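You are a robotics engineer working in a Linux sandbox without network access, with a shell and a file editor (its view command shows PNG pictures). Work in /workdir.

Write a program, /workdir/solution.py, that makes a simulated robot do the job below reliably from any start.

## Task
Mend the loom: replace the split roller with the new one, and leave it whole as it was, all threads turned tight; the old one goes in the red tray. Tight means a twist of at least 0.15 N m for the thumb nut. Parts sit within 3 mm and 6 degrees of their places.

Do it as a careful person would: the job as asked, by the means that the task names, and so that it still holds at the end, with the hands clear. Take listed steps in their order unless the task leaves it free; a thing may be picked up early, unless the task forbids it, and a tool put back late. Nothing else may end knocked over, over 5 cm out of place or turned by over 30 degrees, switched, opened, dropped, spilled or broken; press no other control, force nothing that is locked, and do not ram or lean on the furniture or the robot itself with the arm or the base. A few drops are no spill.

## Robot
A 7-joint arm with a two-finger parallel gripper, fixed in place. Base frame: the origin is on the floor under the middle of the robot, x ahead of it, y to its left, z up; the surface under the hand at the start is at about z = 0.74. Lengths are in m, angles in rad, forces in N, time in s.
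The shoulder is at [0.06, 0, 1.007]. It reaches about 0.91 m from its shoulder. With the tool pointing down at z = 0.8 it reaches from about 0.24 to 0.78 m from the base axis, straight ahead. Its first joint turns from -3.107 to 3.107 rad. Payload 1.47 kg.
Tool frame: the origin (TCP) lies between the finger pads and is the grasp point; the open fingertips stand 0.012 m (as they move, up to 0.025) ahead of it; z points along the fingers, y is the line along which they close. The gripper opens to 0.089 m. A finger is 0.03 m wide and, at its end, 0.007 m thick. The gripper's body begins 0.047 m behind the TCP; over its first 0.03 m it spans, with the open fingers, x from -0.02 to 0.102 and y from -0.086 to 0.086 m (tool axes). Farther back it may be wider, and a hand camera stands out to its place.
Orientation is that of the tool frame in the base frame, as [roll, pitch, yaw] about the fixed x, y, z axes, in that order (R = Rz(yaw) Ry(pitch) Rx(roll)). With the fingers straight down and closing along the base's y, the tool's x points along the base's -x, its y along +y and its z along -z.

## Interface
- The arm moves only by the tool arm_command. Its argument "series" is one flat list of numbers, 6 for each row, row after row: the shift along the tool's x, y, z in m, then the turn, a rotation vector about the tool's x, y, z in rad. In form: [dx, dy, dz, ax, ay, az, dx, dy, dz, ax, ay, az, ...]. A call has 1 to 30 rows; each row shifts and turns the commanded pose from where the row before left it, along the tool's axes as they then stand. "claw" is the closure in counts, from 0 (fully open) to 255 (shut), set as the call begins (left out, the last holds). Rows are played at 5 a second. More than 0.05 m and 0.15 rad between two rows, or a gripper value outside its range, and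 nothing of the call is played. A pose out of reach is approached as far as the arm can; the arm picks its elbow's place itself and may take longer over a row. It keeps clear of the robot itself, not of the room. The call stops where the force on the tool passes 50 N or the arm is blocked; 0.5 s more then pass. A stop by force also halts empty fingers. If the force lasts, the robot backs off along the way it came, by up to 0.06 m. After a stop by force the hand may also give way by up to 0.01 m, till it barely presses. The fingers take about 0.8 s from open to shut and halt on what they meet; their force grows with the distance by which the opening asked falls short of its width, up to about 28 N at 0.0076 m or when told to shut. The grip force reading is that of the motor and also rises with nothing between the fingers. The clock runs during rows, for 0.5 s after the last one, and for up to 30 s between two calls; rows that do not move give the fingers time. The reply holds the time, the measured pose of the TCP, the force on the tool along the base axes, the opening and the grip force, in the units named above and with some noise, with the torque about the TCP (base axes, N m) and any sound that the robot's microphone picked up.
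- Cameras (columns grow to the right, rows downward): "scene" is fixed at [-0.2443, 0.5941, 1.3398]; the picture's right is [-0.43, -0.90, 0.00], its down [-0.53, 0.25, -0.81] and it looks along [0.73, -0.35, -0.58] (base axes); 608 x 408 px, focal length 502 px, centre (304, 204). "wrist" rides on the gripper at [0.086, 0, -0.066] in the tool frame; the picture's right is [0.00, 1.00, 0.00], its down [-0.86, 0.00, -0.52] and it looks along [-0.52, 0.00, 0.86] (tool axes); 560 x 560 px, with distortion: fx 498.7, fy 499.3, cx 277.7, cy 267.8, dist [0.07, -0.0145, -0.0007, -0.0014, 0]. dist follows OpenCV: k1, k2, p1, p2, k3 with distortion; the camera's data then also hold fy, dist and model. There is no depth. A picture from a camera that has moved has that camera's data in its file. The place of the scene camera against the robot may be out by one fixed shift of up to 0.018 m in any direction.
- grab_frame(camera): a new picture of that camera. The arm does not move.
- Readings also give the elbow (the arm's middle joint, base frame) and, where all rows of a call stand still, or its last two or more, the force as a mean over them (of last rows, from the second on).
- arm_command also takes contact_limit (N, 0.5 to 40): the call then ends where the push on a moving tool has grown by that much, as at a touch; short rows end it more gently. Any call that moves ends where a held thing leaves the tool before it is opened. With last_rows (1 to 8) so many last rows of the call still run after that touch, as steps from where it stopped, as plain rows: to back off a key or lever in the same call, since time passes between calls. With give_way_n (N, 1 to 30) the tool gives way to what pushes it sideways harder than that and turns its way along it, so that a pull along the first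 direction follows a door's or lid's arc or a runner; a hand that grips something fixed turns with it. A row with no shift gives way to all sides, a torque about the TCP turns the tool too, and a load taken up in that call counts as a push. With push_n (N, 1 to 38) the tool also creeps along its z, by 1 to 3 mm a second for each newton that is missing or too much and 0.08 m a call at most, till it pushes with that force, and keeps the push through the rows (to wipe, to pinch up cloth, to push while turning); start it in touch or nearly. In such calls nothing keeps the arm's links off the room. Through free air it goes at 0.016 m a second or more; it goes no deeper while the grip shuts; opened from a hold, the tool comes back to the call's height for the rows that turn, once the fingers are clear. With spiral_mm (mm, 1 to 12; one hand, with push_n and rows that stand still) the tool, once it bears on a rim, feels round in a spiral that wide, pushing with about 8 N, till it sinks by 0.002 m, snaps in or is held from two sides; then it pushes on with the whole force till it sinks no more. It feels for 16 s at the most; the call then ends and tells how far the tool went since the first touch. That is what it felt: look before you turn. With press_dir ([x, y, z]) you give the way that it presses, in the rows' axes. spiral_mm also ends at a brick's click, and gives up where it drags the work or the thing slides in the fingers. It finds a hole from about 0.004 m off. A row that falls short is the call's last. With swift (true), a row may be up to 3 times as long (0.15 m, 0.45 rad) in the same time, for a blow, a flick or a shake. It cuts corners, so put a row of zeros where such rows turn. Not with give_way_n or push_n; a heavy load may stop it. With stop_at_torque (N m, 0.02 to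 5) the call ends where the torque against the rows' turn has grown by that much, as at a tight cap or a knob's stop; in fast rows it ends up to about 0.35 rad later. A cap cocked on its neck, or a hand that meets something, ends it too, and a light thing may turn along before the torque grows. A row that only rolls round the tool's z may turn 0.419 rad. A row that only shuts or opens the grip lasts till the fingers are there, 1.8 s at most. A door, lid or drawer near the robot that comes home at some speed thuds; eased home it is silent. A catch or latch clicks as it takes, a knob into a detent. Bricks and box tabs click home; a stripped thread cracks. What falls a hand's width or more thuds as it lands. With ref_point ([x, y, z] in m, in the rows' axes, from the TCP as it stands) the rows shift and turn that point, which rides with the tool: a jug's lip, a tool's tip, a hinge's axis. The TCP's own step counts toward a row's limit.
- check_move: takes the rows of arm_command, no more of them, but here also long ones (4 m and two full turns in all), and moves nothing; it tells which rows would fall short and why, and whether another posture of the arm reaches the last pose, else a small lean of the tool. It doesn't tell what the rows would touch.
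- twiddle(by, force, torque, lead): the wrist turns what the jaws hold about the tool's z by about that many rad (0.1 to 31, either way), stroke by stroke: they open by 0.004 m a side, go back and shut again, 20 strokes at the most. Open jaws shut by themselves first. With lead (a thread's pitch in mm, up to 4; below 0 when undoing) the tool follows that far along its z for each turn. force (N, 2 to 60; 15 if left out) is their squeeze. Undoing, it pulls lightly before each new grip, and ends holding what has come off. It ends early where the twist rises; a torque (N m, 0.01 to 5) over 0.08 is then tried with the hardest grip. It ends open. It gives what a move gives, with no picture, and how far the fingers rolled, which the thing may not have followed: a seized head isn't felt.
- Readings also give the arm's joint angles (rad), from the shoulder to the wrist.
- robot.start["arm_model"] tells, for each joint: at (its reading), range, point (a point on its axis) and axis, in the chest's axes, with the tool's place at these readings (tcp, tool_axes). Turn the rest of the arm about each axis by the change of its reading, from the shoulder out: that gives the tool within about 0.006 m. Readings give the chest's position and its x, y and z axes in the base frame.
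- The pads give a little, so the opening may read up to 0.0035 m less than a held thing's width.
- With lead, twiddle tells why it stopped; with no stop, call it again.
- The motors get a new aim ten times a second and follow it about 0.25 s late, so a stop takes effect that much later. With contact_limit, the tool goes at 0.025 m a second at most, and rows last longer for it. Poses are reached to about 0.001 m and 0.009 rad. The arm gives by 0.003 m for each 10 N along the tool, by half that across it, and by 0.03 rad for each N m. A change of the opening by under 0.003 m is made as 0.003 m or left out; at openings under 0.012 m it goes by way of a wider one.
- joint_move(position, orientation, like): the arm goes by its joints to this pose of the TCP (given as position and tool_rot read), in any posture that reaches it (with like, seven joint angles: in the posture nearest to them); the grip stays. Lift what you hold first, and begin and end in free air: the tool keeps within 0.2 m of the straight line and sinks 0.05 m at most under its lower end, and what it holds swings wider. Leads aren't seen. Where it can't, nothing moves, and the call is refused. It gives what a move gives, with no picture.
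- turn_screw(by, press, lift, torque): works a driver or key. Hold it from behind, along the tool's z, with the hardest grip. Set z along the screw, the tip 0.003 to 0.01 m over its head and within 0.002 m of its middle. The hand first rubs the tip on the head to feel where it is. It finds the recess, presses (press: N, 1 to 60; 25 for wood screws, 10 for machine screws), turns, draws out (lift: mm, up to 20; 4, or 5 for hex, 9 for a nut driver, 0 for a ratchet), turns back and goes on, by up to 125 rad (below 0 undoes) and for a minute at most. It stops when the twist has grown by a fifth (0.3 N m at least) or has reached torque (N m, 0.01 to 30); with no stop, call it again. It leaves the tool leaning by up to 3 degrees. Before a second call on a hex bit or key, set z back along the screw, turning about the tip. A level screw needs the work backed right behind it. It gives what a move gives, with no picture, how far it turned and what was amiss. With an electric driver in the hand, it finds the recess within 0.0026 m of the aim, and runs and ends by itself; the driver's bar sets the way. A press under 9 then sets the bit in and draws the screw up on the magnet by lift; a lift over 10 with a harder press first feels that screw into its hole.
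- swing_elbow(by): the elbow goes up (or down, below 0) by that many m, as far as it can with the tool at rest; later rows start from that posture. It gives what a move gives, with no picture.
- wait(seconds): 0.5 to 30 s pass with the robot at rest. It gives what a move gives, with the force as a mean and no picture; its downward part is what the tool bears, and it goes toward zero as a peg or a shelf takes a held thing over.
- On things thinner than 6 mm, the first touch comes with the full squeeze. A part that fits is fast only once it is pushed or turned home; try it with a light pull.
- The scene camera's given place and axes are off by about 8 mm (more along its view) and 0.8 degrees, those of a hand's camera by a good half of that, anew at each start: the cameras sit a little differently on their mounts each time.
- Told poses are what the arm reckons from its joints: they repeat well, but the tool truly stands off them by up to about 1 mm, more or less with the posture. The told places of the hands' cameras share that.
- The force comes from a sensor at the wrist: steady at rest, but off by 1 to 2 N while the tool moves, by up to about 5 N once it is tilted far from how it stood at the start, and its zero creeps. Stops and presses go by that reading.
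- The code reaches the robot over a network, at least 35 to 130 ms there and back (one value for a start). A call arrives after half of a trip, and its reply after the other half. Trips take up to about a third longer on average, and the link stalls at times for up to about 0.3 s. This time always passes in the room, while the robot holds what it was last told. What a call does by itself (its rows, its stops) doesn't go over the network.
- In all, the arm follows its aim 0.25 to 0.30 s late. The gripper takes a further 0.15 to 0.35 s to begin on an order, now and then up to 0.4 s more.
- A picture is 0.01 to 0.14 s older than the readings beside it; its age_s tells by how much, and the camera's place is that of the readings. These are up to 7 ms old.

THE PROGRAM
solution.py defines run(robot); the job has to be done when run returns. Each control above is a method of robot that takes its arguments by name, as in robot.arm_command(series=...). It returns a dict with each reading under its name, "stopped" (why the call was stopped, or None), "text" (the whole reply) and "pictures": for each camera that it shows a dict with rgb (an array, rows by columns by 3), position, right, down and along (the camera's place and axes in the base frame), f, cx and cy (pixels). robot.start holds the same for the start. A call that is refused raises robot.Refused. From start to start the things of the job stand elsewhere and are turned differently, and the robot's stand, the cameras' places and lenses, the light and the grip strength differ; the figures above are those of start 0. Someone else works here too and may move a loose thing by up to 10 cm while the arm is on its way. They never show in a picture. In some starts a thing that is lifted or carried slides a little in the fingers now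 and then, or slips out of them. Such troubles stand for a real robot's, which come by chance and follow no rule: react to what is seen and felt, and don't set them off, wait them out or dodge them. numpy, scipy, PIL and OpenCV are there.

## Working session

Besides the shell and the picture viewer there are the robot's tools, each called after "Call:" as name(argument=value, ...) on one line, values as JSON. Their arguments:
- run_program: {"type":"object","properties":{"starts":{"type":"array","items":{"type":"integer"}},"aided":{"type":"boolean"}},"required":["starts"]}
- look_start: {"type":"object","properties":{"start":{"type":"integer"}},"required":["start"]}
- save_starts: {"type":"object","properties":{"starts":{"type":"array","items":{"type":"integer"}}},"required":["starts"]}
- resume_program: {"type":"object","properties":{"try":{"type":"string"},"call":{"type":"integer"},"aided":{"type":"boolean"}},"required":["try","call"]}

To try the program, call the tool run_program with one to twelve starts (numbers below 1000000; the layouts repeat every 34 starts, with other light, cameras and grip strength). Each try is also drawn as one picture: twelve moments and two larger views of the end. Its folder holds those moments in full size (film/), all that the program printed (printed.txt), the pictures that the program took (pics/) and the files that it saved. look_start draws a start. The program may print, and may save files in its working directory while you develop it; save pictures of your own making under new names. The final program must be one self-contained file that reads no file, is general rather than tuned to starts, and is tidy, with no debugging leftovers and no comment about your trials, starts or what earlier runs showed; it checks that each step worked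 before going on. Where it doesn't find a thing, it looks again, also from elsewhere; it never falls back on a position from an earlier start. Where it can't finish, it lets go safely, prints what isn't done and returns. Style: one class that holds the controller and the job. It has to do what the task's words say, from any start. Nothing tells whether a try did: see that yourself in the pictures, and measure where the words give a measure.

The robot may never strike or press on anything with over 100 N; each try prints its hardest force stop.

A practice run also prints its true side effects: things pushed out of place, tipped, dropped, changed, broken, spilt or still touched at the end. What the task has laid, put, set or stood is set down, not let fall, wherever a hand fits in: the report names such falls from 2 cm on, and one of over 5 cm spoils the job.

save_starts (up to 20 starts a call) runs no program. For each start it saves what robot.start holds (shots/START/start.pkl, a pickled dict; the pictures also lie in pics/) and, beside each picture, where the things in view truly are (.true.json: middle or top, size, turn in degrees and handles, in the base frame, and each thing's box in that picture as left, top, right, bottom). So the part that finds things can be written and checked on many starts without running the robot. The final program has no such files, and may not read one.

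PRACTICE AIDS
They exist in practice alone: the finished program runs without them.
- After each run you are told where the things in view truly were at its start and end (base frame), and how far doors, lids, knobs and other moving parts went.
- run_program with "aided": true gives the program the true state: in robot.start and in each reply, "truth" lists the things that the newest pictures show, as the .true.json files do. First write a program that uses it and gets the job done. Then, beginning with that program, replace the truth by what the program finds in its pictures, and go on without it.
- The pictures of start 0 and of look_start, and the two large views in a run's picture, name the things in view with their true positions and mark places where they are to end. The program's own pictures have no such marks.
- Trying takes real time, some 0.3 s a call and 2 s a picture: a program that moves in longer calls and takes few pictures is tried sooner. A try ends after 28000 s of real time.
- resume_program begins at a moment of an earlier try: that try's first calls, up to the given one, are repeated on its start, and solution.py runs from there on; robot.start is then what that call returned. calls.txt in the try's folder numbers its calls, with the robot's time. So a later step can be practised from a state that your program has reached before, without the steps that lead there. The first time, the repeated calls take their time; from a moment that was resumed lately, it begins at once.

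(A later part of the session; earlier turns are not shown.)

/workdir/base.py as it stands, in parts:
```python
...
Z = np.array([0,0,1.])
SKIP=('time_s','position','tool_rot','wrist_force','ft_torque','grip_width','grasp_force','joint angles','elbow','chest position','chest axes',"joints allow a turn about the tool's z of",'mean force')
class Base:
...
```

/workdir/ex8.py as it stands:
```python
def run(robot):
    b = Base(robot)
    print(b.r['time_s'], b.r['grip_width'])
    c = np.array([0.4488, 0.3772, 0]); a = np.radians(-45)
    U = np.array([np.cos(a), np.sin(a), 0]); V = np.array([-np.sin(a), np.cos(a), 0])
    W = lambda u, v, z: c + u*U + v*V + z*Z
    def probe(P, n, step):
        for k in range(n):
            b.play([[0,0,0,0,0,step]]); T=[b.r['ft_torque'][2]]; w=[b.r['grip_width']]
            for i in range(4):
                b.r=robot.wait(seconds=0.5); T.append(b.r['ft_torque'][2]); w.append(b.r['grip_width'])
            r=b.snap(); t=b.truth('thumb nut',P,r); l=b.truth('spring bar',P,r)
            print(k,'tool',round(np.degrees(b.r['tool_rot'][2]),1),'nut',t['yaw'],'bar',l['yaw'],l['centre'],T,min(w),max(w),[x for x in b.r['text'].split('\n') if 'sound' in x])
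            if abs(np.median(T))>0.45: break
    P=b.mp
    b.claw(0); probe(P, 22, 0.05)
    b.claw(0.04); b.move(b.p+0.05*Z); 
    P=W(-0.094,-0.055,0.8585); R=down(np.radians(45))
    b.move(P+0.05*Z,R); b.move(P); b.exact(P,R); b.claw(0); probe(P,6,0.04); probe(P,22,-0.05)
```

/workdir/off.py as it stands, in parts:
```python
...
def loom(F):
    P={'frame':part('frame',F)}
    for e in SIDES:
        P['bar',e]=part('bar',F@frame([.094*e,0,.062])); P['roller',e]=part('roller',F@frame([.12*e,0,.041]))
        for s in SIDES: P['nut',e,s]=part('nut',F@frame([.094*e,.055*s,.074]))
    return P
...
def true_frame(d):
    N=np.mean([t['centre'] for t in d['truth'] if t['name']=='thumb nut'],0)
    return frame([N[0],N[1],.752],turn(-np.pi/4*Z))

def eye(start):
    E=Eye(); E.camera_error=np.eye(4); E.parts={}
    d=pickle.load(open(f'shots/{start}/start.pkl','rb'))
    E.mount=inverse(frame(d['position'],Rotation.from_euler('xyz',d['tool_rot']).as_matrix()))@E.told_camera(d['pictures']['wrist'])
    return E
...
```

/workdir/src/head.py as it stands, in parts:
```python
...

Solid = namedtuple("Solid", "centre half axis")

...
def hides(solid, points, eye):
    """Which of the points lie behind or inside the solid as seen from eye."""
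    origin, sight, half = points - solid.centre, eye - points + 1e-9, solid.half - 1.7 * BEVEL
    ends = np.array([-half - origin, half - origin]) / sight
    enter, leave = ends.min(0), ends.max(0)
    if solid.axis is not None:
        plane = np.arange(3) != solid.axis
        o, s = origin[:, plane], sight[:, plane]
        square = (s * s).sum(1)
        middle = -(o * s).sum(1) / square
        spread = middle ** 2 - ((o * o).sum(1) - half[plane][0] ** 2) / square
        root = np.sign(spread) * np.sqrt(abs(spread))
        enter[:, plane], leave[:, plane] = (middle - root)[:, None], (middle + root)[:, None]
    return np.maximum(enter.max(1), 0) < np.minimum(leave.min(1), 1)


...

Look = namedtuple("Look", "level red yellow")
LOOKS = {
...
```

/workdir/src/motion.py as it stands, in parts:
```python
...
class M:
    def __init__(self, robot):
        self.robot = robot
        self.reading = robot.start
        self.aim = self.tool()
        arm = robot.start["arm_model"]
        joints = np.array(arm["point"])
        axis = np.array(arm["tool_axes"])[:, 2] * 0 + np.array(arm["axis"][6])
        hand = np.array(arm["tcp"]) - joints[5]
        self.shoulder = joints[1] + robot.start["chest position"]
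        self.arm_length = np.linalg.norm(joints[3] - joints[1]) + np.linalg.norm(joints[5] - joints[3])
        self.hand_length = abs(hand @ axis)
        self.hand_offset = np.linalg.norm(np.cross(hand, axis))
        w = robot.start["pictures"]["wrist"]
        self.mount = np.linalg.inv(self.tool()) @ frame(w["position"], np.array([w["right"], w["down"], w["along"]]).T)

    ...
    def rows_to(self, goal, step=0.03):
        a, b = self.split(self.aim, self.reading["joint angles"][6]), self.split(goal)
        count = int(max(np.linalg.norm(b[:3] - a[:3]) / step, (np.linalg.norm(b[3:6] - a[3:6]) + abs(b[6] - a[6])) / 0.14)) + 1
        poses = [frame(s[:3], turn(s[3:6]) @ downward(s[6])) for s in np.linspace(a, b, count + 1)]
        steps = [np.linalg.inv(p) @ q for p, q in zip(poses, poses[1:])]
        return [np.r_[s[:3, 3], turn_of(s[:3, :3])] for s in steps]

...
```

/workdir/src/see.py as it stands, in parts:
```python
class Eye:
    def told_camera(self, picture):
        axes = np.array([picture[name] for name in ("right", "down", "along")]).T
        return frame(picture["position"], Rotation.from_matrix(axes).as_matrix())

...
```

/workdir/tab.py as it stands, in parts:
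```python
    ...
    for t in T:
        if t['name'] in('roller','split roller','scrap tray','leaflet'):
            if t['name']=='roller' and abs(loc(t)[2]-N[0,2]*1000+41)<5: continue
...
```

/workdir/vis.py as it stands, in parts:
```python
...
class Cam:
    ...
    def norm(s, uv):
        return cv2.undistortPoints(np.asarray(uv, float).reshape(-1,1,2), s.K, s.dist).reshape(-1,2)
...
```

```bash
cd /workdir && cat > src/main.py <<'EOF'
"""Mend the loom: swap its split roller for the new one and turn every thumb nut tight.

Each thing is modelled by a few blocks and cylinders. The models are fitted to the edges in the
wrist camera's pictures, and they also serve to choose grasps that are in reach and clear of the rest.
Poses are 4 x 4 matrices in the base frame. A part that can be held has its origin in the middle of
its underside (a roller: on its axis), its length along y, and is gripped along x.
"""
from collections import namedtuple
from itertools import product
from types import SimpleNamespace

import cv2
import numpy as np
from scipy.spatial.transform import Rotation

X, Y, Z = np.eye(3)
MM, DEGREE, FULL_TURN = 0.001, np.pi / 180, 2 * np.pi
SIDES = (-1, 1)
STILL = [0.0] * 6

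TABLE = 0.74
BOARD_THICKNESS = 12 * MM
LOOM_HEIGHT = 90 * MM
LEAFLET_LEAN = 27 * DEGREE
BEVEL = 0.2 * MM
LEAD = 1 * MM
THREAD_TURNS = 6
TIGHT = 0.28
FULL_OPENING = 88.9 * MM
CAMERA_TILT = 0.545
ATTEMPTS = 6


class Trouble(Exception):
    """A step did not work."""


def frame(place=(0, 0, 0), axes=np.eye(3)):
    pose = np.eye(4)
    pose[:3, :3], pose[:3, 3] = axes, place
    return pose


def turn(vector):
    return Rotation.from_rotvec(vector).as_matrix()


def turn_of(axes):
    return Rotation.from_matrix(axes).as_rotvec()


def spin(vector):
    return frame(axes=turn(vector))


def pose_of(row):
    return frame(row[:3], turn(row[3:]))


def row_of(pose):
    return np.r_[pose[:3, 3], turn_of(pose[:3, :3])]


def inverse(pose):
    return frame(-pose[:3, 3] @ pose[:3, :3], pose[:3, :3].T)


def apply(pose, points):
    return np.asarray(points, float) @ pose[:3, :3].T + pose[:3, 3]


def lifted(pose, height):
    return frame(height * Z) @ pose


def unit(vectors):
    return vectors / (np.linalg.norm(vectors, axis=-1, keepdims=True) + 1e-12)


def wrap(angle):
    return (angle + np.pi) % FULL_TURN - np.pi


def heading(vector):
    return np.arctan2(vector[1], vector[0])


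def downward(yaw):
    """Axes of a tool that points down with its camera toward yaw."""
    return turn(yaw * Z) @ np.diag([1.0, -1.0, -1.0])


def lookup(image, pixels):
    pixels = np.asarray(pixels, np.float32)
    return cv2.remap(image, pixels[..., 0], pixels[..., 1], cv2.INTER_LINEAR, borderMode=cv2.BORDER_REPLICATE)


# A block, or the cylinder along the given axis that fills it.
Solid = namedtuple("Solid", "centre half axis")


def block(xs, ys, zs, axis=None):
    low, high = np.sort([xs, ys, zs]).T * MM
    return Solid((low + high) / 2, (high - low) / 2, axis)


def post(radius, zs, x=0, y=0):
    return block((x - radius, x + radius), (y - radius, y + radius), zs, axis=2)


def shaft(radius, ys, z=0):
    return block((-radius, radius), ys, (z - radius, z + radius), axis=1)


def outline(solid, eye, spacing):
    """Points and directions of a solid's edges, and of its contour as seen from eye."""
    half, lines, points, ways = solid.half - BEVEL, [], [], []
    if solid.axis is None:
        lines = [(k, np.roll([0, a, b], k) * half) for k, a, b in product(range(3), SIDES, SIDES)]
    else:
        along, first, second = np.roll(np.eye(3), -solid.axis, axis=0)
        radius = half @ first
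        angles = np.linspace(0, FULL_TURN, max(12, int(FULL_TURN * radius / spacing)), endpoint=False)
        spokes = np.outer(np.cos(angles), first) + np.outer(np.sin(angles), second)
        sight = (eye - solid.centre) * (1 - along)
        slant = min(radius / (np.linalg.norm(sight) + 1e-9), 1)
        for side in SIDES:
            points.append(radius * spokes + side * half * along)
            ways.append(np.cross(along, spokes))
            spoke = slant * unit(sight) + side * np.sqrt(1 - slant ** 2) * np.cross(along, unit(sight))
            lines.append((solid.axis, radius * spoke))
    for k, middle in lines:
        count = int(2 * half[k] / spacing)
        points.append(middle + np.outer((np.arange(count) - (count - 1) / 2) * spacing, np.eye(3)[k]))
        ways.append(np.tile(np.eye(3)[k], (count, 1)))
    return solid.centre + np.vstack(points), np.vstack(ways)


def hides(solid, points, eye):
    """Which of the points lie behind or inside the solid as seen from eye."""
    origin, sight, half = points - solid.centre, eye - points + 1e-9, solid.half - 1.7 * BEVEL
    ends = np.array([-half - origin, half - origin]) / sight
    enter, leave = ends.min(0), ends.max(0)
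    if solid.axis is not None:
        plane = np.arange(3) != solid.axis
        origin, sight = origin[:, plane], sight[:, plane]
        square = (sight ** 2).sum(1)
        middle = -(origin * sight).sum(1) / square
        spread = middle ** 2 - ((origin ** 2).sum(1) - half[plane][0] ** 2) / square
        root = np.sign(spread) * np.sqrt(abs(spread))
        enter[:, plane], leave[:, plane] = (middle - root)[:, None], (middle + root)[:, None]
    return np.maximum(enter.max(1), 0) < np.minimum(leave.min(1), 1)


def distance(solids, points):
    """Signed distance of each point from the nearest of the solids."""
    gaps = []
    for solid in solids:
        offset = abs(points - solid.centre)
        if solid.axis is not None:
            plane = np.arange(3) != solid.axis
            offset[..., plane] = np.linalg.norm(offset[..., plane], axis=-1, keepdims=True) * [1, 0]
        beyond = offset - solid.half
        gaps.append(np.linalg.norm(np.maximum(beyond, 0), axis=-1) + np.minimum(beyond.max(-1), 0))
    return np.min(gaps, axis=0)


def filling(solids, counts):
    """A lattice of points through each solid's bounding block."""
    lattice = np.array(list(product(*(np.linspace(-1, 1, count) for count in counts))))
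    return np.vstack([solid.centre + solid.half * lattice for solid in solids])


def finger_reach(opening):
    """How far the fingertips stand ahead of the TCP."""
    return np.interp(opening / MM, [26, 36, 45, 60, 89], [24.8, 24.2, 23.3, 20.8, 12]) * MM


def fingers(opening, reach):
    half, tip = opening / 2 / MM, reach / MM
    return [block((-15, 15), (side * half, side * (half + thickness)), (tip - far, tip - near))
            for side in SIDES for near, far, thickness in ((0, 20, 7), (20, 42, 13), (42, 52, 24), (52, 75, 38))]


def hand_points(opening, width):
    """Points of the hand, in the tool's frame, while it closes from opening to width."""
    half = opening / 2 / MM + 42
    body = block((-20, 102), (-half, half), (-77, -47))
    return np.vstack([filling(fingers(opening, finger_reach(width)), (5, 3, 4)), filling([body], (11, 11, 2))])


CHEEK = (((64, 114.5), 62), ((114.5, 125.5), 36), ((125.5, 148), 62))
SHAPES = {
    "frame": [block((-148, 148), (-64, 64), (0, 18))]
    + [block(end * np.array(xs), (46 * side, 64 * side), (18, top)) for end, side, (xs, top) in product(SIDES, SIDES, CHEEK)]
    + [post(3, (62, 83), 94 * end, 55 * side) for end, side in product(SIDES, SIDES)],
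    "bar": [block((-8, 8), (-44, 44), (0, 12)), shaft(3, (-34, 34), 15)]
    + [block((-32, 32), (44 * side, 66 * side), (0, 12)) for side in SIDES]
    + [post(3.6, (11, 12), 0, 55 * side) for side in SIDES],
    "nut": [post(7, (0, 6.5)), post(12.7, (6.5, 15.5)), post(3, (15, 16))],
    "roller": [shaft(14, (-43.5, 43.5)), shaft(14, (-1.7, 1.7)), shaft(5, (-64, -43.5)), shaft(5, (43.5, 64))],
    "tray": [block((-50, 50), (-85, 85), (0, 4))]
    + [block((47 * side, 50 * side), (-85, 85), (4, 22)) for side in SIDES]
    + [block((-47, 47), (82 * side, 85 * side), (4, 22)) for side in SIDES],
    "board": [block((-340, 340), (-150, 150), (-12, 0)), block((-334, 334), (-144, 144), (-1, 0))],
}

# level: height of the telling cross-section; red, yellow: ranges of log(R / G) and log(G / B).
Look = namedtuple("Look", "level red yellow")
LOOKS = {
    "bar": Look(11 * MM, (0.18, 0.6), (0.05, 0.6)),
    "nut": Look(11 * MM, (-0.05, 0.7), (0.55, 3)),
    "roller": Look(0, (-0.05, 0.33), (-0.05, 0.6)),
    "tray": Look(21 * MM, (0.55, 3), (-0.3, 0.5)),
    "board": Look(0, (-1, -0.03), (-0.2, 0.6)),
}
# Brightness counts for less than hue in an edge, since shadows and wood grain change mainly the former.
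CONTRAST = np.array([[0.3, 0.3, 0.3], [1.0, -1.0, 0.0], [0.4, 0.4, -0.8]], np.float32).T

# level: height of the gripped spot; rest: height of the origin over what the part lies on;
# entry: height over its seat at which the part first meets the loom; depths: how far the fingertips pass the spot.
Handling = namedtuple("Handling", "width level rest entry depths pitches offsets")
HANDLING = {
    "bar": Handling(16 * MM, 6 * MM, 0, 21 * MM, (3.5,), (0, 6), (0,)),
    "nut": Handling(25 * MM, 11 * MM, 0, 9 * MM, (7,), (0, 6, 10, 14, 20), (0,)),
    "roller": Handling(28 * MM, 0, 14 * MM, 26 * MM, (9, 6, 4), (0, 8, -8, 16, -16, 24, 32), (0, -16, 16)),
}
Grip = namedtuple("Grip", "cost pose opening")


class LoomMender:
    """Holds what is known of the scene, and sees, moves and does the job by it."""

    def __init__(self, robot):
        self.robot = robot
        self.reading = robot.start
        self.aim = self.tool()
        self.mount = inverse(self.aim) @ self.told_camera(robot.start["pictures"]["wrist"])
        self.camera_error = np.eye(4)
        arm = robot.start["arm_model"]
        joints, last_axis = np.array(arm["point"]), np.array(arm["axis"][6])
        hand = np.array(arm["tcp"]) - joints[5]
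        self.shoulder = joints[1] + robot.start["chest position"]
        self.arm_length = np.linalg.norm(joints[3] - joints[1]) + np.linalg.norm(joints[5] - joints[3])
        self.hand_length, self.hand_offset = abs(hand @ last_axis), np.linalg.norm(np.cross(hand, last_axis))
        self.parts = []
        self.board = self.loom = self.tray = None
        self.held = self.in_hand = self.grip = None

    # ---------------------------------------------------------------- the scene

    def add(self, name, kind, pose=None, seat=None):
        """Enters a part; one that sits in the loom has a seat, its pose in the loom's frame."""
        part = SimpleNamespace(name=name, kind=kind, pose=pose if seat is None else self.loom.pose @ seat, seat=seat)
        self.parts.append(part)
        return part

    def others(self, *parts):
        return [other for other in self.parts if other.pose is not None and all(other is not part for part in parts)]

    def assembly(self):
        return [self.loom] + [part for part in self.parts if part.seat is not None]

    def felt(self):
        return self.loom.pose[2, 3] if self.loom else TABLE + BOARD_THICKNESS

    def room(self, points, parts):
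        """Least distance, up to 5 cm, of the points from the parts."""
        gap = 0.05
        for part in parts:
            local, solids = apply(inverse(part.pose), points), SHAPES[part.kind]
            extent = np.max([abs(solid.centre) + solid.half for solid in solids], axis=0)
            near = local[np.all(abs(local) < extent + 0.05, axis=1)]
            gap = min(gap, distance(solids, near).min(initial=gap))
        return gap

    def clearance(self, points, *ignored):
        """Least distance of the points from the things, the table and the leaflet that leans back behind them."""
        to_board = inverse(self.board.pose)
        foot = max([0.17] + [apply(to_board @ part.pose, filling(SHAPES["roller"], (2, 2, 2)))[:, 1].max()
                             for part in self.others(self.held) if part.kind == "roller"])
        height = points[:, 2] - self.felt() + BOARD_THICKNESS
        leaflet = (foot - apply(to_board, points)[:, 1]) * np.cos(LEAFLET_LEAN) + height * np.sin(LEAFLET_LEAN)
        return min(height.min(), leaflet.min(), self.room(points, self.others(*ignored)))

    # ---------------------------------------------------------------- pictures

    def told_camera(self, picture):
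        axes = np.array([picture[name] for name in ("right", "down", "along")]).T
        return frame(picture["position"], Rotation.from_matrix(axes).as_matrix())

    def view_of(self, picture):
        told = self.told_camera(picture)
        return SimpleNamespace(rgb=cv2.GaussianBlur(picture["rgb"].astype(np.float32), (0, 0), 0.9), lens=picture,
                               told=told, tool=told @ inverse(self.mount), opening=self.reading["grip_width"])

    def snap(self):
        return self.view_of(self.robot.grab_frame(camera="wrist")["pictures"]["wrist"])

    def camera(self, view):
        return view.told @ self.camera_error

    def project(self, view, points, camera=None):
        local = apply(inverse(self.camera(view) if camera is None else camera), points)
        x, y = np.moveaxis(local[..., :2] / np.maximum(local[..., 2:], 0.01), -1, 0)
        k1, k2, p1, p2, k3 = view.lens["dist"]
        square = np.minimum(x * x + y * y, 1)
        radial = 1 + square * (k1 + square * (k2 + square * k3))
        column = x * radial + 2 * p1 * x * y + p2 * (square + 2 * x * x)
        row = y * radial + 2 * p2 * x * y + p1 * (square + 2 * y * y)
        return np.stack([column * view.lens["f"] + view.lens["cx"], row * view.lens["fy"] + view.lens["cy"]], -1)

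    def in_picture(self, view, pixels):
        return np.all((pixels > 3) & (pixels < np.array(view.rgb.shape[1::-1]) - 4), axis=-1)

    def visible(self, view, points, parts):
        """Which points are in the picture and hidden by neither the parts nor the fingers."""
        seen = self.in_picture(view, self.project(view, points))
        own = [solid._replace(half=solid.half + 1.5 * MM) for solid in fingers(view.opening, finger_reach(view.opening))]
        for pose, solids in [(part.pose, SHAPES[part.kind]) for part in parts] + [(view.tool, own)]:
            local, eye = apply(inverse(pose), points), apply(inverse(pose), self.camera(view)[:3, 3])
            for solid in solids:
                seen[seen] = ~hides(solid, local[seen], eye)
        return seen

    def edges(self, view, parts):
        """Points and directions of the parts' edges that should show in the picture."""
        eye, points, ways = self.camera(view)[:3, 3], [], []
        for part in parts:
            spacing = {"nut": 1.5, "board": 8}.get(part.kind, 3) * MM
            for solid in SHAPES[part.kind]:
                local, way = outline(solid, apply(inverse(part.pose), eye), spacing)
                points.append(apply(part.pose, local))
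                ways.append(way @ part.pose[:3, :3].T)
        points, ways = np.vstack(points), np.vstack(ways)
        keep = self.visible(view, points, parts + self.others(self.board, *parts))
        keep &= abs((ways * unit(points - eye)).sum(1)) < 0.95
        return points[keep], ways[keep]

    def matches(self, view, points, ways, tolerance, shift):
        """For each edge point: the nearest edge in the picture, its normal, and how good the match is (0 to 1).

        With shift, all points first move together, by up to that many pixels, to where they fit best.
        """
        reach = max(shift, int(2 * tolerance)) + 2
        pixels = self.project(view, points)
        along = unit(self.project(view, points + MM * ways) - pixels)
        across = along[:, ::-1] * [1, -1]
        lines = pixels[:, None] + np.arange(-reach - 2, reach + 3)[:, None] * across[:, None]
        colours = sum(lookup(view.rgb, lines + k * along[:, None]) for k in (-1.5, 0, 1.5)) / 3
        strength = np.linalg.norm((colours[:, 2:] - colours[:, :-2]) @ CONTRAST, axis=2)
        strength /= colours.mean((1, 2))[:, None] + 40
        shifts = [move for move in product(range(-shift, shift + 1), repeat=2) if np.hypot(*move) <= shift]
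        shifted = np.rint(across @ np.transpose(shifts)).astype(int)
        scores = np.take_along_axis(strength / (strength + 0.1), shifted + reach + 1, axis=1).sum(0)
        left, middle, right = strength[:, :-2], strength[:, 1:-1], strength[:, 2:]
        peaks = np.clip((right - left) / np.maximum(4 * middle - 2 * left - 2 * right, 1e-6), -1, 1)
        offsets = np.arange(-reach, reach + 1) + peaks
        quality = (middle >= np.maximum(left, right)) * middle ** 2 / (middle ** 2 + 0.08 ** 2)
        quality = quality * np.exp(-0.5 * ((offsets - shifted[:, [np.argmax(scores)]]) / tolerance) ** 2)
        best = np.arange(len(points)), np.argmax(quality, axis=1)
        return pixels + across * offsets[best][:, None], across, quality[best]

    def fit(self, views, parts, slack, shift=12, camera_slack=STILL):
        """Moves the parts as one body till their edges lie on those in the pictures; returns how well they do.

        slack tells how far off the first part may be along and about its axes, camera_slack the same for the camera.
        """
        pivot, starts, first_error = parts[0].pose, [part.pose for part in parts], self.camera_error
        slack, state = np.r_[slack, camera_slack], np.zeros(12)
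        free = np.flatnonzero(slack)

        def motion(state):
            return pivot @ pose_of(state[:6]) @ inverse(pivot)

        def misses(state):
            moved, error = motion(state), first_error @ pose_of(state[6:])
            return np.concatenate([((self.project(view, apply(moved, points), view.told @ error) - found) * across).sum(1)
                                   for view, points, found, across, _ in pairs])

        for number, tolerance in enumerate((4, 3, 3, 2, 2, 1.5, 1.5, 1.2)):
            sighted = [(view, *self.edges(view, parts)) for view in views]
            pairs = [(view, apply(inverse(motion(state)), points), *self.matches(view, points, ways, tolerance, shift * (number < 2)))
                     for view, points, ways in sighted if len(points) > 20]
            if not pairs:
                return 0.0
            weights = quality = np.concatenate([pair[-1] for pair in pairs])
            miss = misses(state)
            slopes = np.array([misses(state + 1e-5 * np.eye(12)[k]) - miss for k in free]).T * slack[free] / 1e-5
            for _ in range(5):
                weighted = slopes.T * weights / 4
                change = -np.linalg.solve(weighted @ slopes + np.eye(len(free)), weighted @ miss + state[free] / slack[free])
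                weights = quality / (1 + (2 * (miss + slopes @ change) / tolerance) ** 2)
            state[free] += change * slack[free]
            self.camera_error = first_error @ pose_of(state[6:])
            for part, start in zip(parts, starts):
                part.pose = motion(state) @ start
        return quality.mean()

    def coloured(self, rgb, kind):
        logs, look = np.log(rgb + 8), LOOKS[kind]
        red, yellow = logs[..., 0] - logs[..., 1], logs[..., 1] - logs[..., 2]
        return (look.red[0] < red) & (red < look.red[1]) & (look.yellow[0] < yellow) & (yellow < look.yellow[1])

    def colour_share(self, view, part):
        """The share of the part's cross-section that shows in its colour."""
        solids = SHAPES[part.kind]
        local = filling(solids, (6, 6, 1)) * [1, 1, 0] + LOOKS[part.kind].level * Z
        points = apply(part.pose, local[distance(solids, local) < -0.5 * MM])
        points = points[self.visible(view, points, self.others(part, self.board))]
        return self.coloured(lookup(view.rgb, self.project(view, points)[None]), part.kind).mean() if len(points) else 0.0

    def has_ring(self, view, roller):
        """Whether the brass ring, which is poor in blue, shows round the roller's middle."""
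        angles = np.linspace(-0.8, 0.8, 11)
        arcs = [np.c_[14 * np.sin(angles), np.full(11, y), 14 * np.cos(angles)] * MM for y in range(-8, 9)]
        blue = lookup(view.rgb, self.project(view, apply(roller.pose, arcs)))[..., 2] + 8
        return np.median(np.minimum(blue[:-10], blue[10:]) / blue[5:-5], axis=1).max() > 1.15

    def confirm(self, views, part, slack, shift=12):
        """Fits a single part; if the pictures do not bear it out, it is left where it was and 0 is returned."""
        before = part.pose
        support = self.fit(views, [part], slack, shift)
        if support > 0.4 and self.colour_share(views[-1], part) > 0.4:
            return support
        part.pose = before
        return 0.0

    def guesses(self, view, kind, height, count=4):
        """Level poses at that height, best first, at which the kind's outline and colour suit a picture from above."""
        level, cell, size, camera = LOOKS[kind].level, 1.5 * MM, 190, self.camera(view)
        middle = camera[:3, 3] + camera[:3, 2] * (height + level - camera[2, 3]) / camera[2, 2]
        ticks = np.arange(-size, size + 1) * cell
        grid = np.stack([*np.meshgrid(ticks, ticks), np.zeros((len(ticks),) * 2)], -1)
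        pixels = self.project(view, middle + grid)
        plan, inside = lookup(view.rgb, pixels), self.in_picture(view, pixels)
        down, right = np.gradient(plan @ CONTRAST, axis=(0, 1))
        field = ((right + 1j * down) ** 2).sum(-1) / (plan.mean(-1) + 40) ** 2
        field *= inside / (abs(field) + 0.04 ** 2)
        real, imaginary = (cv2.GaussianBlur(layer.astype(np.float32), (0, 0), 0.8) for layer in (field.real, field.imag))
        colour = (self.coloured(plan, kind) & inside).astype(np.float32)
        section = [solid._replace(half=solid.half + Z) for solid in SHAPES[kind]
                   if solid.axis != 1 and abs(solid.centre[2] - level) < solid.half[2]] or SHAPES[kind]
        extent = int(max(np.linalg.norm(abs(solid.centre[:2]) + solid.half[:2]) for solid in section) / cell) + 3
        patch = grid[size - extent:size + extent + 1, size - extent:size + extent + 1]
        yaws, scores = np.arange(0, 1 if kind == "nut" else 180, 3) * DEGREE, []
        for yaw in yaws:
            gap = distance(section, patch @ turn(yaw * Z)) / cell
            down, right = np.gradient(gap)
            rim = np.exp(-gap ** 2) * (right + 1j * down) ** 2
            edge = (cv2.filter2D(real, -1, rim.real) + cv2.filter2D(imaginary, -1, rim.imag)) / abs(rim).sum()
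            scores.append(edge * cv2.filter2D(colour, -1, (gap < 0) / (gap < 0).sum()))
        best, which, poses = np.max(scores, axis=0), np.argmax(scores, axis=0), []
        for part in self.others(self.board):
            best[distance(SHAPES[part.kind], apply(inverse(part.pose), middle + grid)) < 0] = 0
        while len(poses) < count and best.max() > 0.15:
            spot = np.unravel_index(np.argmax(best), best.shape)
            poses.append(frame(middle + grid[spot] - level * Z, turn(yaws[which[spot]] * Z)))
            best[np.linalg.norm(grid - grid[spot], axis=-1) < 15 * MM] = 0
        return poses

    def recognise(self, views, part, heights):
        """Searches pictures from above for a part, and gives it the pose that fits best, or None."""
        found = [(0.0, None)]
        for view, height in product(views, heights):
            part.pose = None
            for part.pose in self.guesses(view, part.kind, height):
                support = self.confirm([view], part, self.slack(part, height_known=False), shift=4)
                if support and (part.kind != "roller" or self.has_ring(view, part)):
                    found.append((support, part.pose))
        part.pose = max(found, key=lambda entry: entry[0])[1]
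        return part.pose is not None

    def slack(self, part, height_known=True):
        """How far a part that lies loose may be off; only a roller lies askew, on a batten or over the board's edge."""
        askew = part.kind == "roller"
        height = 6 * MM if askew else 0.3 * MM if height_known else 2 * MM
        return [8 * MM, 8 * MM, height, 0.1 * askew, 0, 0.1 * (part.kind != "nut")]

    # ---------------------------------------------------------------- moving

    def tool(self):
        return frame(self.reading["position"], Rotation.from_euler("xyz", self.reading["tool_rot"]).as_matrix())

    def force(self):
        return np.array(self.reading.get("mean force", self.reading["wrist_force"]), float)

    def outward(self, point):
        return heading(point - self.shoulder)

    def spare_reach(self, pose):
        """How much the arm could still stretch, or fold, with the tool at this pose."""
        wrist = pose[:3, 3] - self.hand_length * pose[:3, 2] - self.shoulder
        along = wrist @ pose[:3, 2]
        span = np.hypot(along, np.linalg.norm(wrist - along * pose[:3, 2]) - self.hand_offset)
        return min(self.arm_length - span, span - 0.22)

    def play(self, rows, **options):
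        """Plays rows of any number; tells whether all ran. Raises Trouble if a held part gets lost."""
        done = True
        for first in range(0, len(rows), 30):
            batch = np.array(rows[first:first + 30], float)
            self.reading = self.robot.arm_command(series=batch.ravel().tolist(), **options)
            for row in batch:
                self.aim = self.aim @ pose_of(row)
            lag = row_of(inverse(self.aim) @ self.tool())
            if self.reading["stopped"] or np.linalg.norm(lag[:3]) > 5 * MM or np.linalg.norm(lag[3:]) > 0.04:
                self.aim, done = self.tool(), False
                break
            if np.linalg.norm(self.force()) < 3:
                self.aim = self.aim @ pose_of(lag / 2)
        if self.held:
            self.held.pose = self.tool() @ self.in_hand
            if self.reading["grip_width"] < HANDLING[self.held.kind].width - 5 * MM:
                lost, self.held = self.held, None
                raise Trouble(f"the {lost.name} slipped out of the fingers")
        return done

    def coordinates(self, pose, roll=0.0):
        """Place, lean and yaw of a tool pose; the yaw is counted on as the last joint, now at roll, would turn."""
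        lean = unit(np.cross(-Z, pose[:3, 2])) * np.arccos(np.clip(-pose[2, 2], -1, 1))
        near = self.outward(pose[:3, 3]) - roll
        return np.r_[pose[:3, 3], lean, near + wrap(heading(turn(-lean) @ pose[:3, 0]) - near)]

    def rows_through(self, goals, stride=0.03):
        """Rows that lead straight from goal to goal and come to rest at each corner."""
        here, rows = self.coordinates(self.aim, self.reading["joint angles"][6]), []
        for goal in goals:
            there = self.coordinates(goal)
            if np.allclose(goal[:3, :3], turn(here[3:6]) @ downward(here[6]), atol=0.2):
                there[6] = here[6] + wrap(there[6] - here[6])
            change = there - here
            length = max(np.linalg.norm(change[:3]) / stride, (np.linalg.norm(change[3:6]) + abs(change[6])) / 0.14)
            if length > 0.2 or goal is goals[-1]:
                poses = [frame(c[:3], turn(c[3:6]) @ downward(c[6])) for c in np.linspace(here, there, int(length) + 2)]
                rows += [STILL] * bool(rows) + [row_of(inverse(a) @ b) for a, b in zip(poses, poses[1:])]
                here = there
        return rows

    def move(self, *goals, stride=0.03, **options):
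        if not self.play(self.rows_through(goals, stride), **options):
            raise Trouble(f"the arm did not arrive: {self.reading['stopped'] or 'out of reach'}")

    def settle(self, goal):
        """Comes to rest at goal as exactly as the arm can."""
        for _ in range(6):
            miss = row_of(inverse(goal) @ self.tool())
            if np.linalg.norm(miss[:2]) < 0.4 * MM and abs(miss[2]) < 0.7 * MM and np.linalg.norm(miss[3:]) < 0.007:
                return
            self.move(goal)

    def raised(self, pose):
        """The nearest pose in reach above this one at which the hand and its load pass over the loom."""
        points = hand_points(self.reading["grip_width"], 0)
        if self.held:
            points = np.vstack([points, apply(self.in_hand, filling(SHAPES[self.held.kind], (2, 2, 2)))])
        pose = lifted(pose, max(0, self.felt() + LOOM_HEIGHT + 15 * MM - apply(pose, points)[:, 2].min()))
        inward = unit((self.shoulder - pose[:3, 3]) * [1, 1, 0])
        return max((frame(k * inward) @ pose for k in np.arange(0, 0.06, 0.003)), key=lambda p: min(self.spare_reach(p), 0.008))

    def travel(self, goal, **options):
        self.move(self.raised(self.aim), self.raised(goal), goal, **options)

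    def claw(self, opening):
        return int(round(255 * (1 - opening / FULL_OPENING)))

    def feel(self, goal, stride, limit=3.0):
        """Moves gently toward goal; tells whether something stood in the way."""
        free, way = self.force(), unit(goal[:3, 3] - self.aim[:3, 3])
        for _ in range(4):
            if self.play(self.rows_through([goal], stride), contact_limit=limit):
                return False
            self.play([STILL] * 2)
            if (free - self.force()) @ way > limit / 2:
                break
        self.move(frame(-way * 0.3 * MM * max((free - self.force()) @ way - 1, 0)) @ self.aim)
        return True

    def look(self, target, range_=0.42, yaw=None, tilt=CAMERA_TILT):
        """Aims the camera at a point, with the hand leaning as little as the reach allows, and takes a picture."""
        sideways = unit(np.cross(target - self.shoulder, Z))
        yaw = self.outward(target) if yaw is None else yaw
        for more, lean in product((0, 0.06, 0.12), sorted(np.arange(-0.6, 0.9, 0.04), key=abs)):
            axes = turn(lean * sideways) @ downward(yaw) @ turn(tilt * Y)
            pose = frame(target - axes @ apply(self.mount, (range_ + more) * Z), axes)
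            if self.spare_reach(pose) > 0.02 and self.clearance(apply(pose, hand_points(FULL_OPENING, 0))) > 0.02:
                self.move(self.raised(self.aim), pose, pose, claw=0)
                return self.snap()
        raise Trouble("there is no pose in reach from which to look")

    # ---------------------------------------------------------------- finding

    def find_board(self):
        """Places the green board roughly, by the scene camera, with its y pointing away from the robot."""
        picture = self.robot.start["pictures"]["scene"]
        for _ in range(3):
            rgb = cv2.GaussianBlur(picture["rgb"].astype(np.float32), (0, 0), 1.2)
            green = np.log(rgb + 8) @ [-0.65, 1, -0.35] * (rgb.max(2) < 235)
            mask = (green > np.percentile(green, [50, 97]).mean()).astype(np.uint8)
            _, labels, stats, _ = cv2.connectedComponentsWithStats(cv2.morphologyEx(mask, cv2.MORPH_OPEN, np.ones((3, 3))))
            areas = np.r_[0, stats[1:, cv2.CC_STAT_AREA]]
            rows, columns = np.nonzero(areas[labels] > 0.08 * areas.max())
            rays = np.c_[columns - picture["cx"], rows - picture["cy"], np.full(len(rows), picture["f"])]
            rays = rays @ self.told_camera(picture)[:3, :3].T
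            points = picture["position"] + rays * (self.felt() - picture["position"][2]) / rays[:, 2:]
            centre, size, angle = cv2.minAreaRect(points[:, :2].astype(np.float32))
            if 0.5 < max(size) < 0.8 and 0.2 < min(size) < 0.4:
                centre, yaw = np.r_[centre, self.felt()], (angle + 90 * (size[0] < size[1])) * DEGREE
                yaw += np.pi * (np.sin(self.outward(centre) - yaw) < 0)
                self.board = self.add("board", "board", frame(centre, turn(yaw * Z)))
                return
            self.move(self.raised(frame(0.15 * Z - 0.1 * Y) @ self.aim))
            picture = self.robot.grab_frame(camera="scene")["pictures"]["scene"]
        raise Trouble("the green board is not to be seen")

    def overviews(self, first=None):
        """Yields pictures from above: of a given point, then of the board, then of the table round it."""
        if first is not None:
            yield self.look(first, 0.36)
        spots = [(0.22, 0.04), (0, 0.04), (-0.24, 0.04), (-0.42, 0), (-0.26, 0.18), (0, 0.18), (0.26, 0.18),
                 (0.42, 0), (0.22, -0.14), (0, -0.14), (-0.24, -0.14)]
        for x, y in spots:
            yield self.look(apply(self.board.pose, (x, y, 0)), yaw=heading(self.board.pose[:3, 1]))

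    def place_loom(self, pose):
        self.loom.pose = pose
        for part in self.assembly()[1:]:
            part.pose = pose @ part.seat

    def recognise_loom(self, view, yaw):
        """Places the loom, pointing roughly along yaw, by a spring bar that shows in the picture."""
        height, parts, found = self.felt() + 62 * MM, self.assembly(), [(0.0, self.loom.pose)]
        for part in parts:
            part.pose = None
        probe = SimpleNamespace(kind="bar")
        for probe.pose in self.guesses(view, "bar", height, count=2):
            for part in parts:
                part.pose = None
            self.fit([view], [probe], [5 * MM, 5 * MM, 0, 0, 0, 0.05], shift=4)
            bar = probe.pose @ spin(np.pi * (np.cos(heading(probe.pose[:3, 0]) - yaw) < 0) * Z)
            for seat in [part.seat for part in parts if part.kind == "bar"]:
                self.place_loom(bar @ inverse(seat))
                found.append((self.fit([view], parts, [5 * MM, 5 * MM, 10 * MM, 0, 0, 0.03], shift=4), self.loom.pose))
        support, pose = max(found, key=lambda entry: entry[0])
        self.place_loom(frame(pose[:3, 3] * [1, 1, 0] + (height - 62 * MM) * Z, pose[:3, :3]) if support > 0.5 else found[0][1])
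        return support > 0.5

    def track_loom(self, view):
        """Brings the loom's pose up to date; raises Trouble if the picture does not show it near where it was."""
        before = self.loom.pose
        if self.fit([view], self.assembly(), [5 * MM, 5 * MM, 0.2 * MM, 0, 0, 0.03]) < 0.42:
            self.place_loom(before)
            self.loom.lost = True
            raise Trouble("the loom is not where it was")

    def find_loom(self):
        yaw = heading(self.loom.pose[:3, 0])
        for view in self.overviews(self.loom.pose[:3, 3]):
            if self.recognise_loom(view, yaw):
                self.loom.lost = False
                return
        raise Trouble("the loom is not to be found")

    def find(self, part):
        """Searches for a loose part: where it was last, then all over the board and round it."""
        last = part.pose
        rest = HANDLING[part.kind].rest if part.kind in HANDLING else 0
        heights = [self.felt() + rest + step for step in (0, -BOARD_THICKNESS, 18 * MM)]
        part.pose = None
        for view in self.overviews(None if last is None else np.r_[last[:2, 3], self.felt()]):
            if self.recognise([view], part, heights[:1]) or self.recognise([view], part, heights[1:]):
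                closer = self.look(part.pose[:3, 3], 0.26)
                if self.confirm([view, closer], part, self.slack(part, height_known=False)):
                    part.views = [closer]
                    return
                part.pose = None
        raise Trouble(f"the {part.name} is not to be found")

    def darkness(self, views, end):
        """How much darker the roller at that end of the loom is than the bare wood of the cheeks beside it."""
        def brightness(points):
            points = apply(self.loom.pose, np.array(points) * [end, 1, 1] * MM)
            greys = [lookup(view.rgb, self.project(view, points)[None])[0, self.visible(view, points, self.assembly())]
                     for view in views]
            return np.log(np.median(np.vstack(greys)))
        return brightness(list(product((132, 142), (-58, -52, 52, 58), [62]))) - brightness(list(product((117, 120, 123), range(-36, 37, 8), [55])))

    def survey(self):
        """Finds all things, and works out from several sides of the loom how the camera truly sits on the hand."""
        self.find_board()
        self.move(lifted(self.aim, max(0, self.felt() + 0.3 - self.aim[2, 3])))
        self.loom = self.add("loom", "frame", self.board.pose)
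        self.rollers = {end: self.add("roller", "roller", seat=frame(np.array([120 * end, 0, 41]) * MM)) for end in SIDES}
        self.bars = {end: self.add("spring bar", "bar", seat=frame(np.array([94 * end, 0, 62]) * MM)) for end in SIDES}
        self.nuts = {(end, side): self.add("thumb nut", "nut", seat=frame(np.array([94 * end, 55 * side, 74]) * MM))
                     for end, side in product(SIDES, SIDES)}
        overviews = self.overviews()
        views = [next(overviews) for _ in range(3)]
        self.loom.lost = False
        if not self.recognise_loom(views[1], heading(self.board.pose[:3, 0])):
            self.find_loom()
        self.end = max(SIDES, key=lambda end: self.darkness(views, end))
        target = apply(self.loom.pose, np.array([94 * self.end, 0, 62]) * MM)
        sides = [(np.pi / 2, 0), (0, CAMERA_TILT), (0, 0.1), (-np.pi / 2, 0)]
        close = [self.look(target, 0.22, heading(self.board.pose[:3, 1]) + yaw, tilt) for yaw, tilt in sides]
        if self.fit(views + close, self.assembly(), [0.02, 0.02, 0.01, 0, 0, 0.05], 22, [5 * MM] * 3 + [0.01] * 3) < 0.5:
            raise Trouble("the loom does not look the same from all sides")
        self.board.pose[2, 3] = self.felt()
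        self.fit(views, [self.board], [0.03, 0.03, 0, 0, 0, 0.03], shift=50)
        self.old = self.rollers[self.end]
        self.old.name = "split roller"
        self.tray, self.new = self.add("tray", "tray"), self.add("new roller", "roller")
        for part, height in ((self.tray, self.felt()), (self.new, self.felt() + HANDLING["roller"].rest)):
            if not self.recognise(views, part, [height]):
                self.find(part)
EOF
```

```text
(no output)
```

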